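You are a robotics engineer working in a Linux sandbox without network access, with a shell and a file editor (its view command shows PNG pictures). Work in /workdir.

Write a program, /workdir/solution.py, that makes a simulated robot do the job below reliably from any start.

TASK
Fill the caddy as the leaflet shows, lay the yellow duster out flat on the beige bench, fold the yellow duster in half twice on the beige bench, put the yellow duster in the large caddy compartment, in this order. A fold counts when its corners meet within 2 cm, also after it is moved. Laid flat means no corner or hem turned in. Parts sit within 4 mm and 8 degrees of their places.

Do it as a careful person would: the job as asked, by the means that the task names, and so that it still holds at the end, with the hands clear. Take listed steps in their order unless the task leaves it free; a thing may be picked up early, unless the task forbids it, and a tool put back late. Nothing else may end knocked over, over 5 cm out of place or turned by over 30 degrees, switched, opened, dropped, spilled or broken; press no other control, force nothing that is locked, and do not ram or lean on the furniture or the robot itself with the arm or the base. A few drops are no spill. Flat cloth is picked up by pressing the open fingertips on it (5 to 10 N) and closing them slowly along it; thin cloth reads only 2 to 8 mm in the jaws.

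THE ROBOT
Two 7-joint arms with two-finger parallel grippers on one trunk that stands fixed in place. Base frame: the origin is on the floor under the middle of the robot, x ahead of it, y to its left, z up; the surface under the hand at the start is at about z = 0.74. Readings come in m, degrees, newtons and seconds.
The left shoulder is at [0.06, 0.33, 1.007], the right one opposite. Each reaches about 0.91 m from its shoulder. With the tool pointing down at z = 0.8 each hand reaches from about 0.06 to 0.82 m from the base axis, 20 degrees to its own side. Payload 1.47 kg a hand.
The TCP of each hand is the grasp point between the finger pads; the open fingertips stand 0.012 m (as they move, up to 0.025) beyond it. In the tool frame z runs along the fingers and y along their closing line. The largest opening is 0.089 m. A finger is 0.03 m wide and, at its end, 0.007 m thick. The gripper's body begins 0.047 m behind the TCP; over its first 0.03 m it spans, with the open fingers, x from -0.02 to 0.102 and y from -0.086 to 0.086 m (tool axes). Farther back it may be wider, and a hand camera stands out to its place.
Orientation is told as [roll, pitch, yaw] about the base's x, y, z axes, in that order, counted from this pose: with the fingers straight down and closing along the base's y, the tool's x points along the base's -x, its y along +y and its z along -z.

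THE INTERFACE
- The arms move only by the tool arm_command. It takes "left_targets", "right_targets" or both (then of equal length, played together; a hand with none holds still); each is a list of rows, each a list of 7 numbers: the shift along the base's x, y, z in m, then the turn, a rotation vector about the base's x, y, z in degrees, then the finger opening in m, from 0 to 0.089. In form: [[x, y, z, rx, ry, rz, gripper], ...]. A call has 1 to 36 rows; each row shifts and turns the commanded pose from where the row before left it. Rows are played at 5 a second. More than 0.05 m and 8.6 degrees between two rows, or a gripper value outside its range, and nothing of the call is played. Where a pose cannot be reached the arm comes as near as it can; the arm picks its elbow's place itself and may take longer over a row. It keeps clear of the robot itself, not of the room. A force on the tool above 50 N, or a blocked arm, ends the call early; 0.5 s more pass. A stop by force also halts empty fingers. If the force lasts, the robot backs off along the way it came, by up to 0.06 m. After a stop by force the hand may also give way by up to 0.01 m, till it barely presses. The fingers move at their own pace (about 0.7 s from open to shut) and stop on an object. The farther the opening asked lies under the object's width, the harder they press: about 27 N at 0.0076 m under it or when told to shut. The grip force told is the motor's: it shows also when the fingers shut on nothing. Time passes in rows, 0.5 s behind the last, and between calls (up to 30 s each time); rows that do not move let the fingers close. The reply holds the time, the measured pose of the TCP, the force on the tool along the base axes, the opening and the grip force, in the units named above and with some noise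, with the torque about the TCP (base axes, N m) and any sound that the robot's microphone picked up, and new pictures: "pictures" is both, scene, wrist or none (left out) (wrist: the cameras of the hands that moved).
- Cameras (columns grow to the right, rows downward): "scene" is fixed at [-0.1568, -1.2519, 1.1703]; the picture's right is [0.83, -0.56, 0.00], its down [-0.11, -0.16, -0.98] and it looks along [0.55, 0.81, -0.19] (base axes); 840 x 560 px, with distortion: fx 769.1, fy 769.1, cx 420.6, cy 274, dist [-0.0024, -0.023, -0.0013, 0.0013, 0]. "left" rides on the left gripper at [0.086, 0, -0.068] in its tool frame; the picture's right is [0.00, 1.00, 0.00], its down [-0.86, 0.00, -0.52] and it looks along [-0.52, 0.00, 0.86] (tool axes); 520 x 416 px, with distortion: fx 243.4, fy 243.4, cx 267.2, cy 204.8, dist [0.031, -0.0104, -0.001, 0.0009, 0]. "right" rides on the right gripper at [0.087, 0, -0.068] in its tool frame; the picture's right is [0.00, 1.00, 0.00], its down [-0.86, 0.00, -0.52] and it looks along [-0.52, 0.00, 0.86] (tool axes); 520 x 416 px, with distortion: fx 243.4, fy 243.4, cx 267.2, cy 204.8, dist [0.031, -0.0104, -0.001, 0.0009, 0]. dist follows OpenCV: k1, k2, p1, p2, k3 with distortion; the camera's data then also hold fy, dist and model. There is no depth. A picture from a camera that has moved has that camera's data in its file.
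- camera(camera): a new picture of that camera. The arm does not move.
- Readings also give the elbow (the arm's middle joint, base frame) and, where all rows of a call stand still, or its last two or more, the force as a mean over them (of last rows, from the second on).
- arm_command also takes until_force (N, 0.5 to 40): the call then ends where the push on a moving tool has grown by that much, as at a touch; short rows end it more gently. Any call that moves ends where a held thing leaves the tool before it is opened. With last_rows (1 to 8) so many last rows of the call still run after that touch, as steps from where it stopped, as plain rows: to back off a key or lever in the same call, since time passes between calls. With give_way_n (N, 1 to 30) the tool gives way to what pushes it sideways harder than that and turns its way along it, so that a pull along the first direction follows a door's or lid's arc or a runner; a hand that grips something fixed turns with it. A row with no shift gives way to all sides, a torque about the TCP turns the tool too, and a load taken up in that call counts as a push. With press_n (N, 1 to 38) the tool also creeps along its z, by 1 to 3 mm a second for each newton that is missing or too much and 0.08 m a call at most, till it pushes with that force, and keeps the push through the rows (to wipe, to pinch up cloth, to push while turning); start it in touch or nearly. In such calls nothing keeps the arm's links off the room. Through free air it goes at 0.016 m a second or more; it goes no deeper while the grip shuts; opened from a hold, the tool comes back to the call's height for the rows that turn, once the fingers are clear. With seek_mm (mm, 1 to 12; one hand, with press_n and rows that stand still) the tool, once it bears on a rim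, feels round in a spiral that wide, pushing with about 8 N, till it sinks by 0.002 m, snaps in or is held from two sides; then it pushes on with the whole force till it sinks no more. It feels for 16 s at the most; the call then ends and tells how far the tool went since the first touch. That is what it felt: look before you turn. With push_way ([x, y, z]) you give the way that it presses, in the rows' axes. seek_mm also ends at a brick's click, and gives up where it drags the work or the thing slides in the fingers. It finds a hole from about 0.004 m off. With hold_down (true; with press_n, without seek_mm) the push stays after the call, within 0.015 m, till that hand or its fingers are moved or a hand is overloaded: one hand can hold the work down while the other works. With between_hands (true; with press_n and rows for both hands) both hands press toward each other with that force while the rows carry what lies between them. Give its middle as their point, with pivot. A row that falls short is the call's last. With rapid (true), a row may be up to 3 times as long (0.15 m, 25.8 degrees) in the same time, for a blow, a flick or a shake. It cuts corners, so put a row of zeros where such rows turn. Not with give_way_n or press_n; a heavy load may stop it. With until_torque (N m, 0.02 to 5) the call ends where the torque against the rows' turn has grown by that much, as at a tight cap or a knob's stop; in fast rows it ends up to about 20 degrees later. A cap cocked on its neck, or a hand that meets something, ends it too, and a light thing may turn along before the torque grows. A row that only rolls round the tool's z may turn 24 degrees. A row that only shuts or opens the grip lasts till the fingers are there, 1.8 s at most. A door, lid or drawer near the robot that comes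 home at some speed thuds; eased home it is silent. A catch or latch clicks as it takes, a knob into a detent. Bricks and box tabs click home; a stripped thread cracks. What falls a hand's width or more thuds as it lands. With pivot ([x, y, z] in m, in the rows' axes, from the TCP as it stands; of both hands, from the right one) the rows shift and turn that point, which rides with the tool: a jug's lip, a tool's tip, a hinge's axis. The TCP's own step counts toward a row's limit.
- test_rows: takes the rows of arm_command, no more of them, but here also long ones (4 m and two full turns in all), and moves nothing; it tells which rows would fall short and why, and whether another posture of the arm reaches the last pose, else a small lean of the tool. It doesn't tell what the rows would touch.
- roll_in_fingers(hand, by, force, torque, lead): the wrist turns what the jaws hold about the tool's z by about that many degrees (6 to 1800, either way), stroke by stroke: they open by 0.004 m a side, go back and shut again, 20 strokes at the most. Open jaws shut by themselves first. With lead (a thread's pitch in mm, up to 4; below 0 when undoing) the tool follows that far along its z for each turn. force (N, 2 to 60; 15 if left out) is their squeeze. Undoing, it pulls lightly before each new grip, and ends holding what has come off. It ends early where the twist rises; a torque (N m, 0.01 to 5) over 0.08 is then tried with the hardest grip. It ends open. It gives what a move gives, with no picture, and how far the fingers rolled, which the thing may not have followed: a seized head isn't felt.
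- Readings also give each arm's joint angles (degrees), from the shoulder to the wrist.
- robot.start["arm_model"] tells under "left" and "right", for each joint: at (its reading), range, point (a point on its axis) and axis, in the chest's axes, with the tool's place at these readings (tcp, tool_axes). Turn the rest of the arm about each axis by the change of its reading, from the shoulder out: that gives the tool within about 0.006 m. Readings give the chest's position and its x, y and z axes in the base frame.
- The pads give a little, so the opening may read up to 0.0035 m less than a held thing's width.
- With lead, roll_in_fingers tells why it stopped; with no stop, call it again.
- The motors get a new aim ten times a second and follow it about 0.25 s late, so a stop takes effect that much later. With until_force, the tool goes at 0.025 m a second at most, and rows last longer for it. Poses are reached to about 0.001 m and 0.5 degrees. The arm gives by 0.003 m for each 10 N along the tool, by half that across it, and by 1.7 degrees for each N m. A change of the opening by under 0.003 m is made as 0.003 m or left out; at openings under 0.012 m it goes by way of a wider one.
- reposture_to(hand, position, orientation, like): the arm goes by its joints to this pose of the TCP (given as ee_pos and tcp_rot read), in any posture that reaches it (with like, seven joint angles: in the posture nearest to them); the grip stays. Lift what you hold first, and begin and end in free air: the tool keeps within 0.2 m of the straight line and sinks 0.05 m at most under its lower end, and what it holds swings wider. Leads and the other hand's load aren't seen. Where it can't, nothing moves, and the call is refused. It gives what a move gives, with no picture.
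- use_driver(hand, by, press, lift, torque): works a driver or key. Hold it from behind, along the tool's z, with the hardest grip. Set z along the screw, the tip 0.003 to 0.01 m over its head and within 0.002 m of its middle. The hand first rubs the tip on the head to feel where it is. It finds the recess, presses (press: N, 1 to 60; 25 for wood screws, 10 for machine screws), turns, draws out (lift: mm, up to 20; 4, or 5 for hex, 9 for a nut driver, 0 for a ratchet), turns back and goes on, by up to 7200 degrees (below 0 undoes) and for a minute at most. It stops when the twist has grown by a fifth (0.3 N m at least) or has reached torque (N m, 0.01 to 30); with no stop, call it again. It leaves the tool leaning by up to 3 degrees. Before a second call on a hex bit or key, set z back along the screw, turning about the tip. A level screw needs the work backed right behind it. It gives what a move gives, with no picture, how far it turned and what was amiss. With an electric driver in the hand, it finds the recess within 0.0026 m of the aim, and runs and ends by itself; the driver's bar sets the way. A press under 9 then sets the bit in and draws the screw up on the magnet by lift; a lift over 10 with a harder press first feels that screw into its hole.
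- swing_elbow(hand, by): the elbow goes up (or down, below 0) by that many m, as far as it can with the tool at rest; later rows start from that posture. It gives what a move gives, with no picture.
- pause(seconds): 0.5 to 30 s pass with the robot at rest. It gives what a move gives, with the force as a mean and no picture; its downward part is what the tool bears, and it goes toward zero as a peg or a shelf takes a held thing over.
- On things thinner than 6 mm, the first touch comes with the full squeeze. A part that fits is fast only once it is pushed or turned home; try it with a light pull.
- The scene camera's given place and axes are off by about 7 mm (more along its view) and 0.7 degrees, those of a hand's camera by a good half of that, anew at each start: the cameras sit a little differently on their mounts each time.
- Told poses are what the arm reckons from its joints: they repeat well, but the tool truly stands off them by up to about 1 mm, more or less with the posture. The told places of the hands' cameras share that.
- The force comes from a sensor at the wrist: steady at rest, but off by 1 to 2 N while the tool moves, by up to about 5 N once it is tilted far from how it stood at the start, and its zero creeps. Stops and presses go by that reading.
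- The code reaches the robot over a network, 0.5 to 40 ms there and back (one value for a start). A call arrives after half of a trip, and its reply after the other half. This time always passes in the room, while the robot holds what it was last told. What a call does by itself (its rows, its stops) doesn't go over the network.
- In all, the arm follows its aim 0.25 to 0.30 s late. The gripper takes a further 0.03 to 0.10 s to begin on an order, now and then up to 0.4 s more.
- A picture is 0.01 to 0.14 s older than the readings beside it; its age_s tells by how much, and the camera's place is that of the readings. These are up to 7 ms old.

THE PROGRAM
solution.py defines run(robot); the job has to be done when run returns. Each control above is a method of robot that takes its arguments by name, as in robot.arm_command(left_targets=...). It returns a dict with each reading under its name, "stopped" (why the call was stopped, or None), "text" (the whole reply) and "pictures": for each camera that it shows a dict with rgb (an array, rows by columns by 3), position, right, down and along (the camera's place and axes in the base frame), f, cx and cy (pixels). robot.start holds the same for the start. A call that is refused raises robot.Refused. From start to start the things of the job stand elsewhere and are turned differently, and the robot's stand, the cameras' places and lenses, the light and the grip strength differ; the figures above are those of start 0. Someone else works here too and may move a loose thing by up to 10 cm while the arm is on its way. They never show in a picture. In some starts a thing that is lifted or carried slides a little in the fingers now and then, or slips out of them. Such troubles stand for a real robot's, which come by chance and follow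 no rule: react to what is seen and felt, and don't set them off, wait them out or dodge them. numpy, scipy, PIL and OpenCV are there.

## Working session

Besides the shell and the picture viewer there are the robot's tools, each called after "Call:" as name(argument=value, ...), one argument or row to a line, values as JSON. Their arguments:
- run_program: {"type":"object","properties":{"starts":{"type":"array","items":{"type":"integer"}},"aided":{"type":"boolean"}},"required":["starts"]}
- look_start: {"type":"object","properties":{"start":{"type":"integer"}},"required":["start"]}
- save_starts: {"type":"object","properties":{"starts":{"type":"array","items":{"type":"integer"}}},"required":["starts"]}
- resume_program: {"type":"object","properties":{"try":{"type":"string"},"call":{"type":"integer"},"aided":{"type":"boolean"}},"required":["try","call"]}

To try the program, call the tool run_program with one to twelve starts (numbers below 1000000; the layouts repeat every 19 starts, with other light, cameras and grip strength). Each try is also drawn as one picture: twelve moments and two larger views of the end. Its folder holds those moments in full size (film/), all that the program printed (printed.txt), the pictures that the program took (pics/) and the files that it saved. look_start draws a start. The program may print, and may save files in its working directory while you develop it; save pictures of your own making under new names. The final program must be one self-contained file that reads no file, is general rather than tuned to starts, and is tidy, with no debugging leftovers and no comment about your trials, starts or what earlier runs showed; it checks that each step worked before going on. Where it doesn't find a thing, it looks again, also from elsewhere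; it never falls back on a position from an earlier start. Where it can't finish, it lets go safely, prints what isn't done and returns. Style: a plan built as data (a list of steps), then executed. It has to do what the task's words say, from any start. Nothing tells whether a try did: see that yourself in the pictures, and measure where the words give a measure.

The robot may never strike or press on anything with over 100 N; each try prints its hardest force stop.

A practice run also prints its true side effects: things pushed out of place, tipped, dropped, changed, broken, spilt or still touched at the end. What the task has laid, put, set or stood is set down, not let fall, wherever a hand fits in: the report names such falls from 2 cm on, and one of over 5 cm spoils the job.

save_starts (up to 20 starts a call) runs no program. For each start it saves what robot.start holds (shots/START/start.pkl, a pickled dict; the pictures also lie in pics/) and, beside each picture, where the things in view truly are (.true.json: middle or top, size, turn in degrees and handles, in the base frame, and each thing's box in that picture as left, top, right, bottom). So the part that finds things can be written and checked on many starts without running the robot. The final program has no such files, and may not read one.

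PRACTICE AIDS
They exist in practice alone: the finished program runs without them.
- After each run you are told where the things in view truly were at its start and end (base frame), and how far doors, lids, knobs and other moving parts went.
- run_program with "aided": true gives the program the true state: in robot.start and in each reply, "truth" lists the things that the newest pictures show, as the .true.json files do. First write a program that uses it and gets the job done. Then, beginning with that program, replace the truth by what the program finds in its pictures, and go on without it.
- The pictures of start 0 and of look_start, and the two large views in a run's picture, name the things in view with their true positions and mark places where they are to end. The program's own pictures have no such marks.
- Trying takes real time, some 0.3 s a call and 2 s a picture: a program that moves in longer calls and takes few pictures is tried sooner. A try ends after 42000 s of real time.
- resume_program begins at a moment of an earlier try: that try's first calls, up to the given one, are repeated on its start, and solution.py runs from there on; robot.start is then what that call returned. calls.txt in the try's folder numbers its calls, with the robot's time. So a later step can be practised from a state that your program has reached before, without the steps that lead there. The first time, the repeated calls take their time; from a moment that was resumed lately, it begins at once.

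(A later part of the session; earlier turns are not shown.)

```bash
cd /workdir && cat src/30_things.py src/35_fallen.py
```

```text
# ---------------------------------------------------------------- rigid things

TEAL, PINK, BLUE = vec(-1, 0.8, 0.2), vec(0.5, -1, 0.5), vec(-0.2, -0.8, 1)
BRIGHT = vec(0.5, 0.0, 0.5)
DIVIDER_TOP, RACK_TOP = CADDY_FLOOR + 0.044, BENCH + 0.014


@dataclass(eq=False)
class Shape:
    """How a thing looks and what room it takes, in its own frame: x to its back, z as on the bench."""
    colour: np.ndarray
    outline: np.ndarray
    loops: np.ndarray
    white: Callable = None
    round: bool = False

    def __post_init__(self):
        self.body = self.loops.reshape(-1, 3)
        self.foot, self.top = self.body[:, 2].min(), self.body[:, 2].max()
        self.middle = UP * (self.foot + self.top) / 2
        self.least_support = 0.3 if self.round else 0.65

    def skin(self):
        """The middles of small patches all over the surface, and their outward normals as long as their areas."""
        foot, top = ([loop * (scale, scale, 1) for scale in (0.0, 0.4, 0.7)] for loop in self.loops[[0, -1]])
        loops = np.array([*foot, *self.loops, *top[::-1]])
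        ahead = np.roll(loops, -1, 1)
        middles = (loops[:-1] + loops[1:] + ahead[:-1] + ahead[1:]) / 4
        return middles.reshape(-1, 3), np.cross(ahead[:-1] - loops[1:], ahead[1:] - loops[:-1]).reshape(-1, 3) / 2


def walls(half_x, half_y, foot, top, step=0.008):
    """Loops of points round an upright box, from its foot to its top."""
    corners = np.array([(1, 1), (-1, 1), (-1, -1), (1, -1), (1, 1)]) * (half_x, half_y)
    loop = np.concatenate([np.linspace(start, end, math.ceil(norm(end - start) / step), endpoint=False)
                           for start, end in zip(corners, corners[1:])])
    return np.array([[at(point, z) for point in loop] for z in np.linspace(foot, top, int((top - foot) / step) + 2)])


def divider(length):
    return Shape(BRIGHT, box((-0.0015, 0.0015), (-length / 2, length / 2), [DIVIDER_TOP]),
                 walls(0.0015, length / 2, CADDY_FLOOR, DIVIDER_TOP), lambda x, z: z > 0)


def bottle(colour, outline, white, *profile):
    heights = np.linspace(0, profile[-1][1], 20)
    radii = np.interp(heights, *np.transpose(profile)[::-1])
    return Shape(colour, outline, rings(*zip(radii, heights), count=16).reshape(20, 16, 3), white, round=True)


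CADDY = Shape(TEAL, box(*np.outer(CADDY_HALF, (-1, 1)), (BENCH, CADDY_RIM)),
              walls(*CADDY_HALF, BENCH, CADDY_RIM, 0.012))
LONG_DIVIDER, SHORT_DIVIDER = divider(0.199), divider(0.097)
SPONGE = Shape(PINK, box((-0.015, 0.008), (-0.042, 0.042), [BENCH + 0.06]), walls(0.015, 0.042, BENCH, BENCH + 0.06),
               lambda x, z: x > 0.008)
CREAM = bottle(PINK, rings((0.014, 0.1155), (0.014, 0.1355)), lambda x, z: z < BENCH + 0.113,
               (0.025, 0.083), (0.014, 0.113), (0.014, 0.134), (0.004, 0.142))
SPRAY = bottle(BLUE, rings((0.023, 0.002), (0.023, 0.1), (0.013, 0.117)), lambda x, z: z > BENCH + 0.115,
               (0.023, 0.098), (0.0135, 0.115), (0.0135, 0.134), (0.008, 0.136), (0.008, 0.152))
RIBS = np.concatenate([box((-0.039, -0.029, 0.029, 0.039), (-0.145, -0.056, -0.05), BENCH + vec(0.012, 0.024)),
                       box((-0.095, 0.095), (-0.051, -0.041), BENCH + vec(0.012, 0.024, 0.035, 0.046))])
RACK_PLACES = (Pose(-0.0175, 0, 0), Pose(0.0175, -0.066, 0), Pose(0.0175, 0.066, 0))
RACK_BODY = grid((0, 0), (0.035, 0.125), 0.005, RACK_TOP)[::2, ::2].reshape(-1, 3)
RACK_FROM_EDGE, RACK_FROM_END = 0.1315, 0.265
LEAFLET = np.array([(0.27 + 0.7 * height, y, BENCH + height)
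                    for height in np.arange(0, 0.27, 0.015) for y in np.arange(-0.24, 0.241, 0.015)])


def level_map(views, image_of, points):
    """The mean over the views of an image's values at the points, and how many views show each point."""
    total, count = np.zeros(points.shape[:-1]), np.zeros(points.shape[:-1])
    for view in views:
        pixels = view.project(points)
        shown = view.shows(pixels)
        total += shown * view.sample(image_of(view), pixels)
        count += shown
    return total / np.maximum(count, 1), count


def best_match(evidence, points, inside, reach, halo, yaws):
    """The pose at which a pattern covers most evidence and its halo least, with a score of up to 1."""
    step = points[1, 0, 0] - points[0, 0, 0]
    spots, best = grid((0, 0), (reach + halo,) * 2, step, 0.0), (-1.0, None)
    for yaw in yaws:
        local = Pose(0, 0, yaw).local(spots)
        pattern = inside(local[..., 0], local[..., 1])
        around = ~pattern & (ndimage.distance_transform_edt(~pattern) * step <= halo)
        kernel = pattern / pattern.sum() - 0.7 * around / around.sum()
        score = cv2.filter2D(evidence.astype(np.float32), -1, kernel, borderType=cv2.BORDER_CONSTANT)
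        index = np.unravel_index(np.argmax(score), score.shape)
        best = max(best, (float(score[index]), Pose(*points[index][:2], yaw)), key=lambda match: match[0])
    return best


def search(shape, views, centre, half):
    """The rough pose of a coloured thing: where the views agree on its colour at the height of its widest part."""
    z, step, inside, reach, yaws = {
        CADDY: (CADDY_RIM, 0.004, lambda x, y: (abs(x) < CADDY_HALF[0]) & (abs(y) < CADDY_HALF[1]), 0.19,
                range(-40, 41, 2)),
        SPONGE: (SPONGE.top, 0.002, lambda x, y: (abs(x + 0.0035) < 0.0115) & (abs(y) < 0.042), 0.046,
                 range(-90, 90, 5)),
        CREAM: (BENCH + 0.13, 0.002, lambda x, y: np.hypot(x, y) < 0.014, 0.016, [0]),
        SPRAY: (BENCH + 0.098, 0.002, lambda x, y: np.hypot(x, y) < 0.023, 0.025, [0]),
    }[shape]
    points = grid(centre, half, step, z)
    mean, count = level_map(views, lambda view: view.share(shape.colour), points)
    evidence = (1.5 * mean ** 2 - 0.5) * np.minimum(count / min(len(views), 2), 1)
    score, pose = best_match(evidence, points, inside, reach, 0.012, yaws)
    return pose if score > 0.25 else None


def search_rack(views, centre, half):
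    """The rough pose of the rack, by the bright top edges of its three dividers."""
    points = grid(centre, half, 0.0015, DIVIDER_TOP)
    mean, _ = level_map(views, lambda view: np.log(view.smooth @ BRIGHT + 10), points)
    ridge = np.clip(mean - np.maximum(np.roll(mean, 3, 0), np.roll(mean, -3, 0)), 0, 0.3) / 0.3

    def inside(x, y):
        return np.any([(abs(x - place.x) < 0.0015) & (abs(y - place.y) < length / 2)
                       for place, length in zip(RACK_PLACES, (0.199, 0.097, 0.097))], 0)

    score, pose = best_match(ridge, points, inside, 0.12, 0.005, np.arange(-6, 6.1, 1.0))
    return pose if score > 0.12 else None


def find_edges(view, shape, pose, reach):
    """Along the shape's outline: its points, the nearest edges of its colour, their normals, and the points tried."""
    seen = pose.world(shape.outline) - view.eye
    hull = shape.outline[cv2.convexHull(np.float32(seen[:, :2] / -seen[:, 2:]), returnPoints=False)[:, 0]]
    points, along = [], []
    for start, end in zip(hull, np.roll(hull, -1, 0)):
        count = max(round(norm(end - start) / 0.003), 1)
        points += [start + (end - start) * (k + 0.5) / count for k in range(count)]
        along += [(end - start) / norm(end - start)] * count
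    points = np.array(points)
    pixels = view.project(pose.world(points))
    tangents = view.project(pose.world(points + np.array(along) * 0.001)) - pixels
    tangents /= np.linalg.norm(tangents, axis=1, keepdims=True) + 1e-9
    normals = tangents[:, ::-1] * (-1, 1)
    offsets = np.arange(-reach - 2.5, reach + 2.6, 0.5)
    strips = (pixels[:, None, None] + normals[:, None, None] * offsets[:, None, None]
              + tangents[:, None, None] * np.arange(-1.0, 1.1)[:, None])
    tried = view.shows(strips).all((1, 2))
    colours = view.sample(view.rgb, strips).mean(2)
    drop = -ndimage.gaussian_filter1d(colours @ shape.colour, 1.5, axis=1, order=1)[:, 5:-5]
    index, height = peak(drop)
    found = tried & (height > 0.017 * (colours.mean((1, 2)) + 20)) & (index > 0.5) & (index < drop.shape[1] - 1.5)
    edges = pixels + normals * (offsets[5] + index / 2)[:, None]
    return points[found], edges[found], normals[found], int(tried.sum())


def fit_outline(shape, views, pose, reach=8, slack=None):
    """Refines a pose on the edges in the views and tells which share of the outline bears it out.

    With `slack` (m, degrees) the views' camera mount is refined too, by about that much."""
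    start = views[0].mount.copy()
    spread = np.repeat(slack, 3) if slack else np.ones(0)
    state = np.concatenate([[pose.x, pose.y, pose.yaw, 0.0], np.zeros(len(spread))])
    guess, unit = state.copy(), np.concatenate([[0.001, 0.001, 0.5, 0.2], spread])
    doubt = np.concatenate([[0.02, 0.02, 0.01 if shape.round else 10.0, 0.3], spread])

    def misses(values):
        mount, tried = start + values[4:] if slack else start, Pose(*values[:3], pose.lift)
        return np.concatenate([((view.project(tried.world(points), mount) - edges) * normals).sum(1) + values[3]
                               for view, (points, edges, normals, _) in zip(views, found)])

    def cost(values):
        return np.concatenate([misses(values) * weights, (values - guess) / doubt])

    for its_reach in (reach, (reach + 2) / 2, 2, 2):
        found = [find_edges(view, shape, Pose(*state[:3], pose.lift), its_reach) for view in views]
        if sum(len(points) for points, *_ in found) < 8:
            return pose, 0.0
        for width in (its_reach, its_reach / 2, its_reach / 4):
            weights = 1 / np.sqrt(1 + (misses(state) / width) ** 2)
            state = least_squares(cost, state, x_scale=unit, max_nfev=6).x
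        if slack:
            views[0].mount[:] = start + state[4:]
    support = (np.abs(misses(state)) < 1.2).sum() / sum(tried for *_, tried in found)
    return Pose(*state[:3], pose.lift), float(support)


def white_side_back(views, pose):
    """The sponge's pose, turned half round if its white layer lies on the other side of the pink."""
    turned = pose.then(Pose(-0.007, 0, 180))
    strip = box((0.0105, 0.0125), np.linspace(-0.035, 0.035, 15), [SPONGE.top])
    return max(pose, turned, key=lambda one: level_map(views, lambda view: view.rgb.min(2), one.world(strip))[0].mean())


def label_yaw(shape, views, pose):
    """The bottle's yaw by the side edges of its label, which is at the front, and how well they show."""
    half, colour = (60, -BLUE + vec(0.5, -0.5, 0)) if shape is SPRAY else (53, PINK)
    steps = np.arange(1.0, 25.0, 1.5)
    angles = np.outer((-1, 1), (half,))[:, None] + np.outer((1, -1), steps)[:, None] * vec(1, -1)[:, None]
    out = -np.stack([np.cos(np.radians(angles)), np.sin(np.radians(angles)), 0 * angles], -1)
    radius = 0.023 if shape is SPRAY else (abs(out / (0.023, 0.025, 1)) ** 3.2).sum(-1, keepdims=True) ** (-1 / 3.2)
    surface = (out * radius)[..., None, :] + UP * (BENCH + np.linspace(0.052, 0.074, 6))[:, None]
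    yaws = np.arange(-180.0, 180.0)
    turns = turn(np.outer(yaws, UP))
    points, normals = (np.einsum("yij,...j->y...i", turns, own) for own in (surface, out))
    points += pose.centre
    scores, weights = np.zeros(360), np.zeros(360)
    for view in views:
        pixels, sight = view.project(points), view.eye - points[..., 0, :]
        distance = np.linalg.norm(sight, axis=-1)
        facing = (sight * normals).sum(-1) / distance
        weight = np.clip(facing - 0.15, 0, 0.4) * view.shows(pixels).all(-1) * np.minimum(0.3 / distance, 1)
        weight = weight.min(2) * np.exp(-steps / 10)
        tint = view.sample(view.smooth @ colour / (view.light + 12), pixels).mean(-1)
        scores += ((tint[:, :, 0] - tint[:, :, 1]) * weight).sum((1, 2))
        weights += weight.sum((1, 2))
    best = int(np.argmax(scores))
    return yaws[best], scores[best]


# ---------------------------------------------------------------- finding a fallen part

def ramp(values, low, high):
    return np.clip((values - low) / (high - low), 0, 1)


def whiteness(view, bench):
    """For each pixel, from 0 to 1, how surely it is white; `bench` are points that mostly lie on bare bench."""
    pixels = view.project(bench)
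    tints = np.log(view.smooth + 4) @ np.array([(1, -1, 0), (-1, 0, 1), (0, 1, 0)], np.float32).T
    samples = view.sample(tints, pixels)[view.shows(pixels)]
    samples = samples[(abs(samples[:, 0] - 0.1) < 0.16) & (abs(samples[:, 0] + samples[:, 1] + 0.22) < 0.14)]
    redder, bluer, brighter = np.moveaxis(tints - np.median([*samples, (0.1, -0.32, 4.7)], 0), 2, 0)
    bright = np.float32(ramp(bluer, 0.03, 0.11) * ramp(redder, 0.12, 0.04) * ramp(brighter, -1.2, -0.8))
    core, disc = np.float32(bright * ramp(redder, -0.3, -0.15)), np.ones((3, 3), np.uint8)
    ridges = ramp(cv2.morphologyEx(tints[..., 2], cv2.MORPH_TOPHAT, disc, iterations=4), 0.05, 0.15)
    core = np.maximum(cv2.morphologyEx(core, cv2.MORPH_OPEN, disc, iterations=2), core * ridges)
    return np.minimum(cv2.dilate(core, disc), bright * ramp(redder, -0.6, -0.3))


class Locator:
    """Finds how a part lies by laying its surface over its colours in several views."""

    def __init__(self, shape, views, caddy, bench):
        self.shape, self.views, self.caddy = shape, views, caddy
        self.images = [self.evidence(view, bench) for view in views]
        self.points, self.normals = shape.skin()
        self.white = shape.white(self.points[:, 0], self.points[:, 2])
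        self.random = np.random.default_rng(0)

    def evidence(self, view, bench):
        """For each pixel: how white it is, how much it has the shape's own colour, and how much neither."""
        over_bench = view.silhouette([bench], 0)
        own = view.share(self.shape.colour) * (self.shape.colour is not BRIGHT)
        white = np.minimum(whiteness(view, bench), 1 - own)
        rest = (1 - white - own) * np.where(self.shape.colour is BRIGHT, over_bench, 1)
        return np.float32(np.dstack([white * over_bench, own, rest]) * view.clear[..., None])

    def behind_caddy(self, points, eye):
        local, eye = self.caddy.local(points), self.caddy.local(eye)
        at_rim = local + (eye - local) * np.maximum((CADDY_RIM - local[..., 2:]) / (eye[2] - local[..., 2:]), 0)
        return np.all(abs(local[..., :2]) < CADDY_HALF, -1) != np.all(abs(at_rim[..., :2]) < CADDY_HALF, -1)

    def scores(self, middles, turns, images, every=1):
        """For each lie, the areas seen in right and in wrong colours. Upright faces mirror the colours round them."""
        points = (self.points[::every] - self.shape.middle) @ turns.transpose(0, 2, 1) + middles[:, None]
        normals, right, wrong = self.normals[::every] @ turns.transpose(0, 2, 1), 1e-9, 0.0
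        lit = ramp(normals[..., 2] / np.linalg.norm(normals, axis=2), 0.1, 0.6)
        is_white = self.white[::every]
        for view, image in zip(self.views, images):
            sight = view.eye - middles
            areas = np.maximum(normals @ sight[..., None], 0)[..., 0] / np.linalg.norm(sight, axis=1)[:, None]
            areas[self.behind_caddy(points, view.eye)] = 0
            white, own, rest = np.moveaxis(view.sample(image, view.project(points)), 2, 0)
            right = right + (areas * np.where(is_white, white + 0.6 * own, own + 0.3 * white)).sum(1)
            wrong = wrong + (areas * rest * np.maximum(lit, np.where(is_white, 0.05, 0.5))).sum(1)
        return right, wrong + (right + wrong) * np.maximum(BENCH - 0.001 - points[..., 2].min(1), 0) / 0.03

    def seeds(self, region):
        """Places in the region, the more of them where all views show the part's colours."""
        points = np.array([region + UP * height for height in np.arange(0.005, 0.1, 0.01)])
        suits = np.array([view.sample(cv2.dilate(image @ np.float32((1, 1, -1)), None), view.project(points))
                          * ~self.behind_caddy(points, view.eye) for view, image in zip(self.views, self.images)])
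        chance = ndimage.gaussian_filter(np.maximum(suits.sum(0) - 1, 0), (0.5, 1.5, 1.5)).ravel() ** 3 + 1e-12
        return points.reshape(-1, 3)[self.random.choice(len(chance), 2000, p=chance / chance.sum())]

    def improve(self, middles, turns, kept, size):
        """Keeps so many of the best lies and tries changes of about that size on each."""
        images = [cv2.GaussianBlur(image, (0, 0), max(400 * size, 0.8)) for image in self.images]

        def merits():
            right, wrong = self.scores(middles, turns, images, 5 if size > 0.004 else 1)
            return right - wrong * min(0.002 / size, 1)

        best, firsts = np.argsort(-merits())[:kept], np.arange(kept) * 24
        for _ in range(12):
            steps = self.random.normal(size=(kept * 24, 6)) * self.random.random((kept * 24, 6)) ** 2 * 2 * size
            spins = turn(steps[:, 3:] * 1500)
            steps[firsts], spins[firsts], spins[firsts + 1] = 0, np.eye(3), turn(AHEAD * 180)
            middles, turns = np.repeat(middles[best], 24, 0) + steps[:, :3], np.repeat(turns[best], 24, 0) @ spins
            best = firsts + merits().reshape(kept, 24).argmax(1)
        return middles[best], turns[best]

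    def find(self, region):
        """The best lie in the region; None unless enough surface is seen, and nearly all of it in the right colours."""
        middles = self.seeds(region)
        turns = Rotation.from_quat(self.random.normal(size=(len(middles), 4))).as_matrix()
        for kept, size in ((32, 0.012), (16, 0.006), (6, 0.003), (3, 0.0015), (2, 0.0008)):
            middles, turns = self.improve(middles, turns, kept, size)
        right, wrong = self.scores(middles, turns, self.images)
        best = np.argmax(right - wrong)
        log('LOCATE',round(right[best]*1e4),round(right[best]/(right+wrong)[best],2),middles[best],round(math.degrees(math.acos(turns[best][2,2]))))  #DEV
        found = right[best] > max(0.001, 2 * wrong[best])
        return Lie(middles[best], turns[best], self.shape.middle) if found else None
```

```bash
cd /workdir && cat src/50_scene.py src/90_plan.py; cat dev/k.py dev/d.py; cat tools/r.sh
```

```text
# ---------------------------------------------------------------- keeping track of the kit

class Scene:
    """Where the caddy, the rack and the parts stand or lie, as last seen by the left hand's camera."""

    def __init__(self, hands):
        self.hands = hands
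        self.caddy = self.rack = None
        self.where, self.fallen = {}, {}
        self.cloth = np.zeros((0, 3))

    @property
    def edge(self):
        """The x of the bench's near edge."""
        return self.rack.x - RACK_FROM_EDGE

    def edge_gap(self, points):
        """How far the points lie within the bench's near edge and left end."""
        return np.minimum(points[:, 0] - self.edge, self.rack.y + RACK_FROM_END - points[:, 1])

    def bench(self, step):
        """Points on the bench between its near edge and the leaflet."""
        return self.rack.world(grid((0.065, RACK_FROM_END - 0.48), (0.195, 0.48), step, BENCH))

    def in_caddy(self, points):
        return np.all(abs(self.caddy.local(points)[..., :2]) < CADDY_HALF, -1)

    def ground(self, point):
        """The point on the bench or on the caddy's floor under the given one."""
        return at(point, CADDY_FLOOR if self.in_caddy(point) else BENCH)

    def home(self, part):
        return self.caddy.then(part.home)

    def forget(self, part):
        self.where.pop(part, None)
        self.fallen.pop(part, None)

    def bodies(self, skip):
        return [pose.world(part.shape.body) for part, pose in {**self.where, **self.fallen}.items() if part is not skip]

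    def obstacles(self, skip=None):
        return np.concatenate([self.rack.world(LEAFLET), self.rack.world(RACK_BODY), self.caddy.world(CADDY.body),
                               *self.bodies(skip)])

    def free_spots(self, obstacles):
        """The roomiest places on the bench and in the large compartment that are well within reach."""
        spots, chosen = self.bench(0.01).reshape(-1, 3), []
        room = np.minimum(cKDTree(obstacles[:, :2]).query(spots[:, :2])[0], self.edge_gap(spots) + 0.01)
        reach = np.linalg.norm((spots - SHOULDER[LEFT])[:, :2], axis=1)
        merit = np.minimum(room, 0.09) - 0.2 * np.maximum(abs(reach - 0.45) - 0.1, 0) - 0.02 * reach
        merit[(room < 0.04) | self.in_caddy(spots) & (self.caddy.local(spots)[:, 1] < 0)] = -1
        while len(chosen) < 6 and merit.max() > -1:
            chosen.append(self.ground(spots[merit.argmax()]))
            merit[np.linalg.norm(spots - chosen[-1], axis=1) < 0.07] = -1
        return chosen

    def note_cloth(self, views):
        """Notes where the duster may be: all of the bench beside the caddy that looks yellow or is not seen."""
        points = self.bench(0.012).reshape(-1, 3)
        yellow, count = level_map(views, lambda view: yellowness(view, points), points)
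        points = points[((yellow > 0.45) | (count == 0)) & (self.rack.local(points)[:, 1] < -0.17)]
        self.cloth = np.concatenate([points + UP * height for height in (0.005, 0.02, 0.035)])

    def uncovered(self, views, spot=None, skip=None):
        """The views without the loose parts that stand nearer to the camera than the spot."""
        return [view.without([pose.world(part.shape.body) for part, pose in {**self.where, **self.fallen}.items()
                              if part in LOOSE and part is not skip and
                              (spot is None or norm((pose.centre - view.eye)[:2]) < norm((spot - view.eye)[:2]))])
                for view in views]

    def find_caddy(self, views, slack=None):
        views = self.uncovered(views)
        pose, support = fit_outline(CADDY, views, self.caddy, 14 if slack else 5, slack) if self.caddy else (None, 0)
        if support < 0.6:
            pose = search(CADDY, views, (0.6, 0.35), (0.3, 0.45))
            pose, support = fit_outline(CADDY, views, pose, 14, slack) if pose else (None, 0)
        log('caddy',len(views),round(support,2))  #DEV
        if support < (0.6 if self.caddy else 0.2):
            return False
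        self.where.update({part: pose.then(self.caddy.sees(its_pose))
                           for part, its_pose in self.where.items() if self.in_caddy(its_pose.centre)})
        self.caddy = pose
        return True

    def find_rack(self, views):
        self.rack = search_rack(views, (self.caddy.x - 0.16, self.caddy.y), (0.2, 0.3))
        if self.rack:
            self.hands.wall = self.rack.y + 0.28
            self.where.update((part, self.rack.then(place)) for part, place in zip(DIVIDERS, RACK_PLACES))
        return self.rack is not None

    def confirm(self, part, views, guesses, reach):
        """Notes the part's refined pose if it is seen standing at about one of the guesses."""
        fits = [fit_outline(part.shape, self.uncovered(views, pose.centre, part), pose, reach) for pose in guesses]
        pose, support = max(fits, key=lambda fit: fit[1])
        log('follow',part.name,len(views),round(support,2),pose,terr(part,pose))  #DEV
        if support > part.shape.least_support:
            self.where[part] = pose
        return support > part.shape.least_support

    def follow(self, part, views, reach=5):
        """Refines the part's pose if it is seen standing at about its last known place."""
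        return self.confirm(part, views, [self.where[part]], reach)

    def find(self, part, views):
        """Searches the bench for a loose part that stands."""
        if part is not PAD and PAD in self.where:
            views = [view.without([self.where[PAD].world(SPONGE.body)]) for view in views]
        pose = search(part.shape, views, (self.rack.x + 0.03, self.rack.y - 0.12), (0.2, 0.42))
        if pose is None:
            return False
        pose.lift = self.ground(pose.centre)[2] - BENCH
        pose, support = fit_outline(part.shape, views, pose, 5)
        if support > 0.4:
            self.where[part] = white_side_back(views, pose) if part is PAD else pose
        return support > 0.4

    def locate(self, part, views, region):
        """How the part lies in the region, whichever way up; or None."""
        views = [view.without([self.rack.world(LEAFLET), *self.bodies(part)]) for view in views]
        return Locator(part.shape, views, self.caddy, self.bench(0.015).reshape(-1, 3)).find(region)

    def study(self, part, near, views=()):
        """Looks closely at a part near a point, and notes how it stands or lies; tells whether it is there."""
        self.forget(part)
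        shape, views = part.shape, [*self.close_ups(near, (180, 100, 260, 30, 330)), *views]
        self.find_caddy(views)
        lie = self.locate(part, views, grid(near, (0.08, 0.08), 0.004, BENCH))
        if lie is None:
            return False
        log('STUDY',part.name,tlie(part,lie))  #DEV
        heights = (self.ground(lie.middle)[2], RACK_TOP, *[CADDY_FLOOR] * (part in DIVIDERS))
        guesses = [replace(standing(shape, lie), lift=height - shape.foot) for height in heights]
        if stance_of(shape, lie, 7 if shape.round else 20)[0] == 0 and self.confirm(part, views, guesses, 8):
            return True
        stance, axes = stance_of(shape, lie, 7)
        rests = [resting(shape, axes, at(lie.middle, height)) for height in heights if stance is not None]
        self.fallen[part] = next((rest for rest in rests if abs(rest.middle[2] - lie.middle[2]) < 0.006), lie)
        return True

    def close_ups(self, target, wrists):
        """Pictures of the target from several sides, each given by its angle to the arm's outward direction."""
        out = self.hands.arm[LEFT].outward(target)
        views = [self.hands.look_at(LEFT, target, out + wrist, 35, 0.3) for wrist in wrists]
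        return [view for view in views if view]

    def look_around(self):
        """Yields pictures of the caddy and the rack from all sides that the arm can get to."""
        for x, y, z, wrist, pitch in ((-0.05, -0.22, 1.1, 80, 10), (-0.22, -0.15, 1.15, 60, 10),
                                      (0.03, 0, 1.05, 170, 10), (-0.18, 0, 1.2, 170, 31),
                                      (-0.05, 0.12, 1.08, 250, 10), (-0.22, 0.15, 1.15, 300, 10)):
            eye = at(self.caddy.centre + vec(x, y, 0), z)
            eye[1] = min(eye[1], self.hands.wall - 0.05)
            axes = tool(self.hands.arm[LEFT].outward(eye) + wrist, pitch)
            if self.hands.posture(LEFT, eye - axes @ CAMERA_IN_TOOL, axes) is not None:
                yield self.hands.look_from(LEFT, eye - axes @ CAMERA_IN_TOOL, axes)

    def survey(self):
        """Finds the caddy, the rack and the parts, and learns from the caddy how the camera sits on the hand."""
        views = []
        for x, y in ((0.46, 0.33), (0.5, 0.1), (0.56, 0.3)):
            views.append(self.hands.look_from(LEFT, vec(x, y, 1.15), tool(180, CAMERA_TILT)))
            if self.find_caddy(views):
                break
        else:
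            raise Trouble("the caddy was not found")
        for view in self.look_around():
            views.append(view)
            if len(views) >= 3 and not self.rack:
                self.find_caddy(views, slack=(0.004, 0.4))
                self.find_rack(views)
        self.find_caddy(views, slack=(0.003, 0.3))
        views = [view.blank([]) for view in views]
        if not self.find_rack(views):
            raise Trouble("the rack with the dividers was not found")
        log('MOUNT',self.hands.mount[LEFT].tolist(),self.caddy,self.rack)  #DEV
        self.note_cloth(views)
        for part in [part for part in LOOSE if not self.find(part, views)]:
            self.hunt(part)

    def hunt(self, wanted):
        """Looks for a part from all sides, then farther off; other loose parts that have moved are found too."""
        self.hands.rise(LEFT)
        self.hands.grip([LEFT], OPEN)
        views = list(self.look_around())
        if not self.find_caddy(views):
            raise Trouble("the caddy does not stand where it can be seen")
        self.note_cloth(views)
        moved = [part for part in LOOSE if part in self.where and not self.follow(part, views)]
        for part in moved:
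            self.forget(part)
        for part in dict.fromkeys([wanted, *moved]):
            for x, y in ((0, 0), (0, -0.42), (-0.04, 0.15)):
                if y:
                    views += self.close_ups(self.rack.world((x, y, BENCH)), (180, 90, 300))
                lie = self.locate(part, views, self.bench(0.006))
                if lie and self.study(part, lie.middle, views):
                    break
            else:
                raise Trouble(f"the {part.name} was not found")

    def read_label(self, part):
        """Walks round a bottle until an edge of its label shows well; gives the pictures taken."""
        views, out = [], self.hands.arm[LEFT].outward(self.where[part].centre)
        for wrist in (180, 90, 270, 30, 330, 135, 225):
            view = self.hands.look_at(LEFT, at(self.where[part].centre, BENCH + 0.07), out + wrist, 40, 0.3)
            if view and self.follow(part, [view], 8):
                views.append(view)
                self.follow(part, views)
                pose = self.where[part]
                pose.yaw, strength = label_yaw(part.shape, self.uncovered(views, pose.centre, part), pose)
                if strength > 0.5 and len(views) > 1:
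                    break
        if len(views) < 2:
            raise Lost(f"the {part.name} is not where it was")
        return views


# ---------------------------------------------------------------- the job

@dataclass
class Step:
    """One step of the job. Its action checks its own result; if that fails, the job goes back to the step named."""
    name: str
    action: Callable
    again_from: str = None


def make_plan(scene, packer, folder):
    spread = "lay the duster out flat"
    return [Step("find the kit", scene.survey),
            *[Step(f"put the {part.name} in its place", partial(packer.fit, part)) for part in DIVIDERS + LOOSE],
            Step("check the filled caddy", packer.review),
            Step(spread, folder.spread),
            Step("fold the duster in half", folder.halve, again_from=spread),
            Step("fold the duster in half again", folder.quarter, again_from=spread),
            Step("put the duster in the large compartment", folder.stow, again_from=spread),
            Step("check the caddy once more", packer.review)]


def execute(plan, retries=4):
    """Works through the plan; gives the steps that are not done."""
    names, index = [step.name for step in plan], 0
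    while index < len(plan):
        try:
            log('STEP',names[index])  #DEV
            plan[index].action()
            index += 1
        except Trouble as trouble:
            print(f"Could not {names[index]}: {trouble}.")
            if plan[index].again_from is None or retries == 0:
                break
            index, retries = names.index(plan[index].again_from), retries - 1
    return names[index:]


def run(robot):
    hands = Hands(robot)
    scene = Scene(hands)
    hands.park(RIGHT)
    undone = execute(make_plan(scene, Packer(hands, scene), Folder(hands, scene)))
    for hand in HANDS:
        hands.let_go(hand)
        hands.park(hand)
    print("Not done: " + "; ".join(undone) + "." if undone else "The job is done.")
PARTS_TRIED=DIVIDERS+LOOSE; CHANCE=(0.6,0.7); F_MAX=0.9
def drop(H,S,P,part,f):
    views=S.read_label(part) if part.shape.round else []
    ch=P.choose(part)
    if ch is None: log('NOGRIP',part.name); return
    grip,goal,lift=ch; pose=S.where[part]
    P.take(part,grip,lift if f>0.25 else max(0.035,lift*f/0.25),views)
    v=UP*0.003
    if f>0.25:
        s=min((f-0.25)/0.4,1); mid=Pose(*(pose.centre+(goal.centre-pose.centre)*s)[:2],goal.yaw if s>0.5 else pose.yaw)
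        H.travel(LEFT,*grip.on(mid,lift)); v=level(goal.centre-pose.centre)*0.012*(s<1)
    if f>0.65:
        H.go(LEFT,Aim(*grip.on(goal,lift+(0.035+0.03*(part in DIVIDERS)-lift)*(f-0.65)/0.35))); v=-UP*0.003
    p=H.aim[LEFT].place
    H.go(LEFT,Aim(p+v),*[Aim(p+v*k,None,grip.jaws.width+0.008) for k in (2,3,4)])
    H.wait([LEFT],3); H.rise(LEFT); H.look(LEFT); S.forget(part)
    log('DROP',part.name,round(f,2),[(np.round(S.caddy.local(TRUTH[n]['centre'])*1000-(0,0,740)).astype(int).tolist(),TRUTH[n]['yaw'],TRUTH[n]['tilt']) for n in tnames(part) if n in TRUTH])
def run(robot):
    H=Hands(robot); S=Scene(H); P=Packer(H,S)
    rng=np.random.default_rng(int(abs(H.place(LEFT)).sum()*1e4)+int(robot.start['pictures']['left']['f']*100))
    H.park(RIGHT); S.survey()
    for part in PARTS_TRIED:
        try:
            if rng.random()<CHANCE[part in LOOSE] and part in S.where: drop(H,S,P,part,rng.uniform(0.05,F_MAX))
        except Lost: S.forget(part)
        try: P.fit(part); log('FITTED',part.name,round(robot.clock))
        except Exception as e:
            log('FAILED',part.name,repr(e),'' if isinstance(e,Trouble) else _tb.format_exc()); H.let_go(LEFT)
            if part in DIVIDERS: break
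    H.park(LEFT)
#!/bin/bash
# r.sh RUN : one line of events per start
for f in /workdir/runs/$1_*/log.txt; do echo "== $(basename $(dirname $f))"; grep -E "^(DROP|FITTED|FAILED|RESCUE|DRAG|ASIDE|PRINT|PLAN|Traceback|STEP)" $f | sed -E 's/^DROP (\w+).* ([01]\.[0-9]+) (\[.*)/\nDROP \1 \2 \3/; s/^RESCUE.*width=([0-9.]*).*/R\1/; s/^PLAN.*/P/; s/^DRAG.*/DRAG/; s/^ASIDE.*/A/; s/^FITTED (\w+).* ([0-9]+)$/\1@\2/; s/^PRINT Looking again: the .* (is not in the hand|is not where|is stuck|does not stand).*/{\1}/; s/^PRINT Looking again: the fingers.*/{not down}/; s/^STEP.*//' | tr '\n' ' ' | sed 's/ DROP/\n DROP/g; s/, /,/g' | cut -c1-${2:-260}; echo; done
```

```bash
cd /workdir && cat tools/lib.py tools/loc.py src/20_view.py dev/wrap.py | cut -c1-220; ls -t tools | head -8; ls -d runs/06[7-9]* runs/070* | tr '\n' ' '
```

```text
import glob,sys,pickle,json
for _f in sorted(glob.glob('/workdir/src/*.py')): exec(compile(open(_f).read(),_f,'exec'))
sys.path.insert(0,'/workdir/tools')
from montage import montage
from views import load
from layouts import things as layout
np.set_printoptions(precision=4,suppress=True,linewidth=180)
def u8(rgb,gain=1.0): return np.clip(np.asarray(rgb)[...,::-1]*gain,0,255).astype(np.uint8).copy()
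def show(ims,cols=3,scale=1.0,labs=None): montage(ims,cols,'/workdir/viz/m.png',scale,labs or [str(i) for i in range(len(ims))])
def mk(r,m):
    h=r['cam']; rd=r['reading']; ro,pi,ya=rd[h+'_tcp_rot']
    return View(r['pic'],m,[f@tool(ya,pi,ro).T+np.array(rd[h+'_ee_pos']) for f in finger_parts(rd[h+'_grip_width'])])
def err(p,t): return f"({(p.x-t['centre'][0])*1000:.1f},{(p.y-t['centre'][1])*1000:.1f},{wrap(p.yaw-t['yaw']-90):.1f})" if p else None
def tp(t): return Pose(*t['centre'][:2],t['yaw']+90)
def history(run,names=None):
    """prints the changes of the true poses over a run"""
    last={}
    for n,r in load(run).items():
        k=0
        for t in r['truth'] or []:
            nm=t['name']
            if nm=='short divider': nm+=str(k); k+=1
            if 'centre' not in t or nm in('yellow duster',) or (names and nm not in names): continue
            v=(t['centre'],t.get('yaw'),t.get('tilt'))
            if last.get(nm)!=v: print(n,r['tag'][:24],nm,*v)
            last[nm]=v
def log(*a): pass
terr=tlie=lambda *a:''
"""loc.py regex_of_runs regex_of_parts : the locator on the drop data"""
import time
_main=__name__=='__main__'; __name__='x'
exec(open('/workdir/tools/drops.py').read())
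PARTS={p.name:p for p in DIVIDERS+LOOSE}
TN={'long divider':LONG,'pink sponge':PAD,'cream cleaner bottle':CLEANER,'glass spray bottle':SPRAYER}
class FakeHands:
    def __init__(s,rack):
        exec(open('/workdir/dev/arm.py').read(),globals())
        s.arm={h:Arm(h,ARM[h],vec(0,0,1.0072)) for h in HANDS}; s.wall=rack.y+0.28
    wall_gap=Hands.wall_gap; posture=Hands.posture; route=Hands.route
def truths(c):
    T={}
    for r in c['recs']:
        k=0
        for t in r['truth']:
            n=t['name']
            if n=='short divider': n+=str(k); k+=1
            T[n]=t
    return T
def scene_of(c):
    """scene with the other parts as the program would know them, and the true entry of the dropped one"""
    S=Scene(FakeHands(c['rack'])); S.caddy,S.rack=c['caddy'],c['rack']; part=PARTS[c['name']]; T=truths(c); mine=None
    sh=[T[n] for n in ('short divider0','short divider1') if n in T]
    if part.shape is SHORT_DIVIDER:
        home=lambda t:min(norm((t['centre']-p.centre)[:2]) for p in ([S.home(FAR)] if part is NEAR else [S.rack.then(q) for q in RACK_PLACES[1:]]))+t['tilt']/1000
        sh.sort(key=home); mine=sh[-1]; S.where[FAR if part is NEAR else NEAR]=tp(sh[0])
    else:
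        for p,t in zip((FAR,NEAR),sh):
            if t['tilt']<5: S.where[p]=tp(t)
    others=[]
    for n,p in TN.items():
        if n not in T: continue
        t=T[n]
        if p is part: mine=t
        elif t['tilt']<5 and t['centre'][2]>0.7: S.where[p]=replace(tp(t),lift=t['foot_top_z'][0]-p.shape.foot)
        else: others.append(p)
    return S,part,mine,others
def draw(view,pts,col=(0,0,255)):
    im=u8(view.rgb); 
    for x,y in view.project(pts):
        if 0<=x<520 and 0<=y<416: im[int(round(y))%416,int(round(x))%520]=col
    return im
if _main:
    ims=[];labs=[]
    for run in sorted(os.listdir('/workdir/runs')):
        if re.search(sys.argv[1],run) and run[:3] in('064','065'):
            old={}
            for c in drops(run):
                if not re.search(sys.argv[2],c['name']): continue
                S,part,t,others=scene_of(c); views=[mk(r,c['mount']) for r in c['recs']]; t0=time.time()
                S.where.update({o:old[o] for o in others if o in old})
                lie,share,area=S.locate(part,views)
                if area>40e-4: old[part]=lie
                e=(lie.middle-t['centre'])*1000 if t else vec(0,0,0)
                tilt=math.degrees(math.acos(np.clip(lie.axes[2,2],-1,1)))
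                print(run[-3:],c['name'][:11].ljust(11),np.round(e,1),f"tilt {tilt:.0f}/{t and t['tilt']} share {share:.2f} area {area*1e4:.0f} {time.time()-t0:.0f}s",[o.name[:5] for o in others],flush=True)
                v=views[3]; im=draw(v,lie.world(part.shape.body)); x,y=np.clip(v.project(lie.middle).astype(int),80,[440,336]); ims.append(cv2.resize(im[y-80:y+80,x-80:x+80],None,fx=1.5,fy=1.5)); labs.append(run[-3:]+c['
    show(ims,7,1.0,labs)

# ---------------------------------------------------------------- pictures

class View:
    """A hand camera's picture; `mount` corrects the camera's told place (3 in m) and axes (3 in degrees)."""

    def __init__(self, picture, mount, fingers):
        self.picture = picture
        self.mount = mount
        self.rgb = np.asarray(picture["rgb"], np.float32)
        self.focal = vec(picture["f"], picture.get("fy", picture["f"]))
        self.middle = vec(picture["cx"], picture["cy"])
        self.dist = np.asarray(picture.get("dist", np.zeros(5)), float)
        self.size = vec(self.rgb.shape[1], self.rgb.shape[0])
        self.smooth = cv2.GaussianBlur(self.rgb, (0, 0), 0.8)
        self.light = self.smooth.mean(2)
        self.fingers = fingers
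        self.blank([])

    def frame(self, mount=None):
        mount = self.mount if mount is None else mount
        axes = np.column_stack([self.picture[key] for key in ("right", "down", "along")])
        return self.picture["position"] + axes @ mount[:3], axes @ turn(mount[3:])

    @property
    def eye(self):
        return self.frame()[0]

    def project(self, points, mount=None):
        eye, axes = self.frame(mount)
        seen = (np.asarray(points) - eye) @ axes
        depth = np.maximum(seen[..., 2], 1e-3)
        x, y = np.clip(seen[..., 0] / depth, -2, 2), np.clip(seen[..., 1] / depth, -2, 2)
        k1, k2, p1, p2, k3 = self.dist
        r2 = np.minimum(x * x + y * y, 3.0)
        gain = 1 + r2 * (k1 + r2 * (k2 + r2 * k3))
        bent = np.stack([x * gain + 2 * p1 * x * y + p2 * (r2 + 2 * x * x),
                         y * gain + 2 * p2 * x * y + p1 * (r2 + 2 * y * y)], -1)
        return bent * self.focal + self.middle

    def rays(self, pixels):
        matrix = np.array([[self.focal[0], 0, self.middle[0]], [0, self.focal[1], self.middle[1]], [0, 0, 1]])
        flat = cv2.undistortPoints(np.asarray(pixels, float).reshape(-1, 1, 2), matrix, self.dist)[:, 0]
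        return np.column_stack([flat, np.ones(len(flat))]) @ self.frame()[1].T

    def silhouette(self, bodies, margin):
        """The pixels that the bodies, each given by its points, cover or come near."""
        image = np.zeros(self.light.shape, np.uint8)
        for points in bodies:
            hull = cv2.convexHull(np.rint(self.project(points)).astype(np.int32))
            cv2.fillConvexPoly(image, hull, 1)
            cv2.polylines(image, [hull], True, 1, 2 * margin)
        return image > 0

    def blank(self, bodies):
        """Marks the gripper and the bodies as hiding what lies behind them."""
        self.clear = ~(self.silhouette(self.fingers, 7) | self.silhouette(bodies, 3))
        self.clear[int(0.89 * self.size[1]):] = False
        return self

    def without(self, bodies):
        return copy.copy(self).blank(bodies)

    def shows(self, pixels):
        """Which pixels lie in the picture, off the gripper and off what is blanked out."""
        return np.all((pixels >= 1) & (pixels <= self.size - 2), -1) & (self.sample(self.clear, pixels) > 0.5)

    def share(self, colour):
        """For each pixel, from 0 to 1, how surely it has the colour."""
        return np.clip((self.smooth @ colour / (self.light + 12) - 0.1) / 0.14, 0, 1)

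    def sample(self, image, pixels):
        flat = np.asarray(pixels, np.float32).reshape(-1, 2)
        padded = np.concatenate([flat, np.zeros((-len(flat) % 1000, 2), np.float32)]).reshape(-1, 1000, 2)
        values = cv2.remap(np.asarray(image, np.float32), padded, None, cv2.INTER_LINEAR)
        return values.reshape(-1, *image.shape[2:])[:len(flat)].reshape(*pixels.shape[:-1], *image.shape[2:])


def grid(centre, half, step, z):
    """Points on a level, indexed by x, then y."""
    xs = centre[0] + np.arange(-round(half[0] / step), round(half[0] / step) + 1) * step
    ys = centre[1] + np.arange(-round(half[1] / step), round(half[1] / step) + 1) * step
    x, y = np.meshgrid(xs, ys, indexing="ij")
    return np.stack([x, y, np.full_like(x, z)], -1)


def peak(profiles):
    """Where each row of values is highest, between the samples, and how high."""
    rows = np.arange(len(profiles))
    best = np.clip(np.argmax(profiles, 1), 1, profiles.shape[1] - 2)
    low, top, high = (profiles[rows, best + k] for k in (-1, 0, 1))
    return best + np.clip((low - high) / np.minimum(2 * (low + high - 2 * top), -1e-6), -1, 1), top


import pickle as _pk, time as _tm, sys as _sys, traceback as _tb
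np.set_printoptions(precision=4,suppress=True,linewidth=200)
_log=open('log.txt','w')
def log(*a): _log.write(' '.join(str(x) for x in a)+'\n'); _log.flush()
_print=print
def print(*a): _print(*a); log('PRINT',*a)
TRUTH={}
Pose.__repr__=lambda p:f"({p.x*1000:.1f},{p.y*1000:.1f},{wrap(p.yaw):.2f}"+(f",z{p.lift*1000:.0f})" if abs(p.lift)>1e-4 else ")")
def tpose(n): t=TRUTH.get(n); return Pose(*t['centre'][:2],t['yaw']+90) if t else Pose(0,0,0)
def terr(part,pose):
    """true pose seen from the given one"""
    ns={'long divider':['long divider'],'sponge':['pink sponge'],'cream cleaner':['cream cleaner bottle'],'glass spray':['glass spray bottle']}.get(part.name,['short divider0','short divider1'])
    return min((replace(pose,lift=0).sees(tpose(n)) for n in ns),key=lambda p:norm(p.centre))
def tnames(part): return {'long divider':['long divider'],'sponge':['pink sponge'],'cream cleaner':['cream cleaner bottle'],'glass spray':['glass spray bottle']}.get(part.name,['short divider0','short divider1'])
def tslide(part,held):
    ts=[TRUTH[n] for n in tnames(part) if n in TRUTH]
    if not ts: return ''
    t=max(ts,key=lambda t:t['centre'][2]); d=held.sees(Pose(*t['centre'][:2],t['yaw']+90))
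    return f"{replace(d,lift=0)} dz{(t['centre'][2]+t['size'][2]/2-held.lift-part.shape.top)*1000:.0f} tilt{t.get('tilt')}"
class _Rec:
    def __init__(s,r): s._r=r; s.start={"arm_model":ARM,**r.start}; s.Refused=r.Refused; s.n=0; s.last={}; s.t0=_tm.time(); s.clock=0; s.note(r.start)
    def note(s,r):
        k=0
        for t in r.get('truth') or []:
            n=t['name']
            if n=='short divider': n+=str(k); k+=1
            TRUTH[n]=t
    def __getattr__(s,name):
        f=getattr(s._r,name)
        def call(**kw):
            r=f(**kw); s.n+=1; s.note(r); s.clock=r.get('clock',s.clock)
            fr=_sys._getframe(1); names=[]
            while fr and len(names)<3:
                n=fr.f_code.co_name
                if n not in ('play','move','go','look','shift','<module>','<lambda>','run','_run','<listcomp>','<genexpr>') and fr.f_code.co_filename==call.__code__.co_filename: names.append(n)
                fr=fr.f_back
            tag='<'.join(names)
            if name=='camera':
                p=r['pictures'][kw['camera']]
                _pk.dump({'tag':tag,'cam':kw['camera'],'truth':r.get('truth'),'reading':{k:v for k,v in getattr(s,'last',{}).items() if k not in('pictures','text')},'pic':dict(p)},open(f'v_{s.n:04d}.pkl','wb'))
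                log(f'  #{s.n} camera {kw["camera"]} {tag}')
            elif name=='test_rows': log(f'  #{s.n} test {tag}',[str(v)[:110] for k,v in r.items() if 'short' in k])
            else:
                s.last=r
                hs=[h for h in HANDS if h+'_targets' in kw or kw.get('hand')==h] or HANDS
                ex=[l[:150] for l in r['text'].split('\n') if not l.startswith(('clock','left_','right_','chest')) and 'joints allow' not in l]
                log(f'  #{s.n} {s.clock:.0f}s/{_tm.time()-s.t0:.0f} {tag}',*[f"{h[0]}:{np.array(r[h+'_ee_pos'])} {np.array(r[h+'_tcp_rot'])} F{np.array(r[h+'_wrist_force'])} T{np.array(r[h+'_torque'])} w{r[h+'_grip_width
            return r
        return call
_run=run
def run(robot):
    try: _run(_Rec(robot))
    except Exception as e: log(_tb.format_exc()); print("CRASH",repr(e))
def tcloth():
    t=TRUTH.get('yellow duster')
    if not t: return ''
    C=np.array(t['own_corners']); g=[round(norm(C[i]-C[j])*1000) for i,j in ((0,1),(1,2),(2,3),(3,0),(0,2),(1,3))]
    return f"open {t['lies_open']} top {t['top_z']} gaps {g} at {np.round(C.mean(0)[:2],3)} z {[int(z*1000-741) for z in C[:,2]]}"
def tnear(p):
    t=TRUTH.get('yellow duster')
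    if not t: return ''
    d=np.linalg.norm((np.array(t['own_corners'])-p)[:,:2],axis=1); return f"c{d.argmin()}:{d.min()*1000:.0f}"
Pinch.__repr__=lambda p:f"({p.point[0]:.3f},{p.point[1]:.3f},{wrap(p.yaw):.0f})"
def peek(H,tag,cam='scene'):
    H.robot.camera(camera=cam); t=TRUTH.get('yellow duster')
    if t: C=np.array(t['own_corners']); log('PEEK',tag,tcloth().split(' at ')[0],np.round((C-vec(*C.mean(0)[:2],0.741))*1000).astype(int).tolist())
def tin(H,part,grip,tag):
    H.look(LEFT); ts=[TRUTH[n] for n in tnames(part) if n in TRUTH]
    if not ts: return
    mid=part.shape.middle; c=grip.holding(mid,H.place(LEFT),H.axes(LEFT))
    t=min(ts,key=lambda t:norm(c-t['centre'])); d=(np.array(t['centre'])-c)@H.axes(LEFT)*1000
    yaw=wrap(t['yaw']+90-bearing((H.axes(LEFT)@grip.axes.T)[:,0]))
    log('INHAND',part.name,tag,np.round(d,1),'yaw',round(yaw),'tilt',t.get('tilt'),'w',H.width(LEFT),H.squeeze(LEFT),'BIG' if norm(d)>3.5 or t.get('tilt',0)>2 else '')
def tlie(part,lie):
    ts=[TRUTH[n] for n in tnames(part) if n in TRUTH]
    if not ts: return ''
    t=min(ts,key=lambda t:norm(lie.middle-t['centre']))
    return f"at {np.round(lie.middle,3)} err {np.round((lie.middle-t['centre'])*1000,1)} tilt {math.degrees(math.acos(np.clip(lie.axes[2,2],-1,1))):.0f}/{t['tilt']}"
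r.sh
sub.py
bott.py
names.py
lib.py
resc.py
loc.py
plans.py
runs/067_start150 runs/067_start151 runs/067_start152 runs/067_start153 runs/067_start155 runs/067_start156 runs/067_start157 runs/067_start158 runs/067_start159 runs/067_start160 runs/068_start156 runs/069_start156 runs/070_start156 
```

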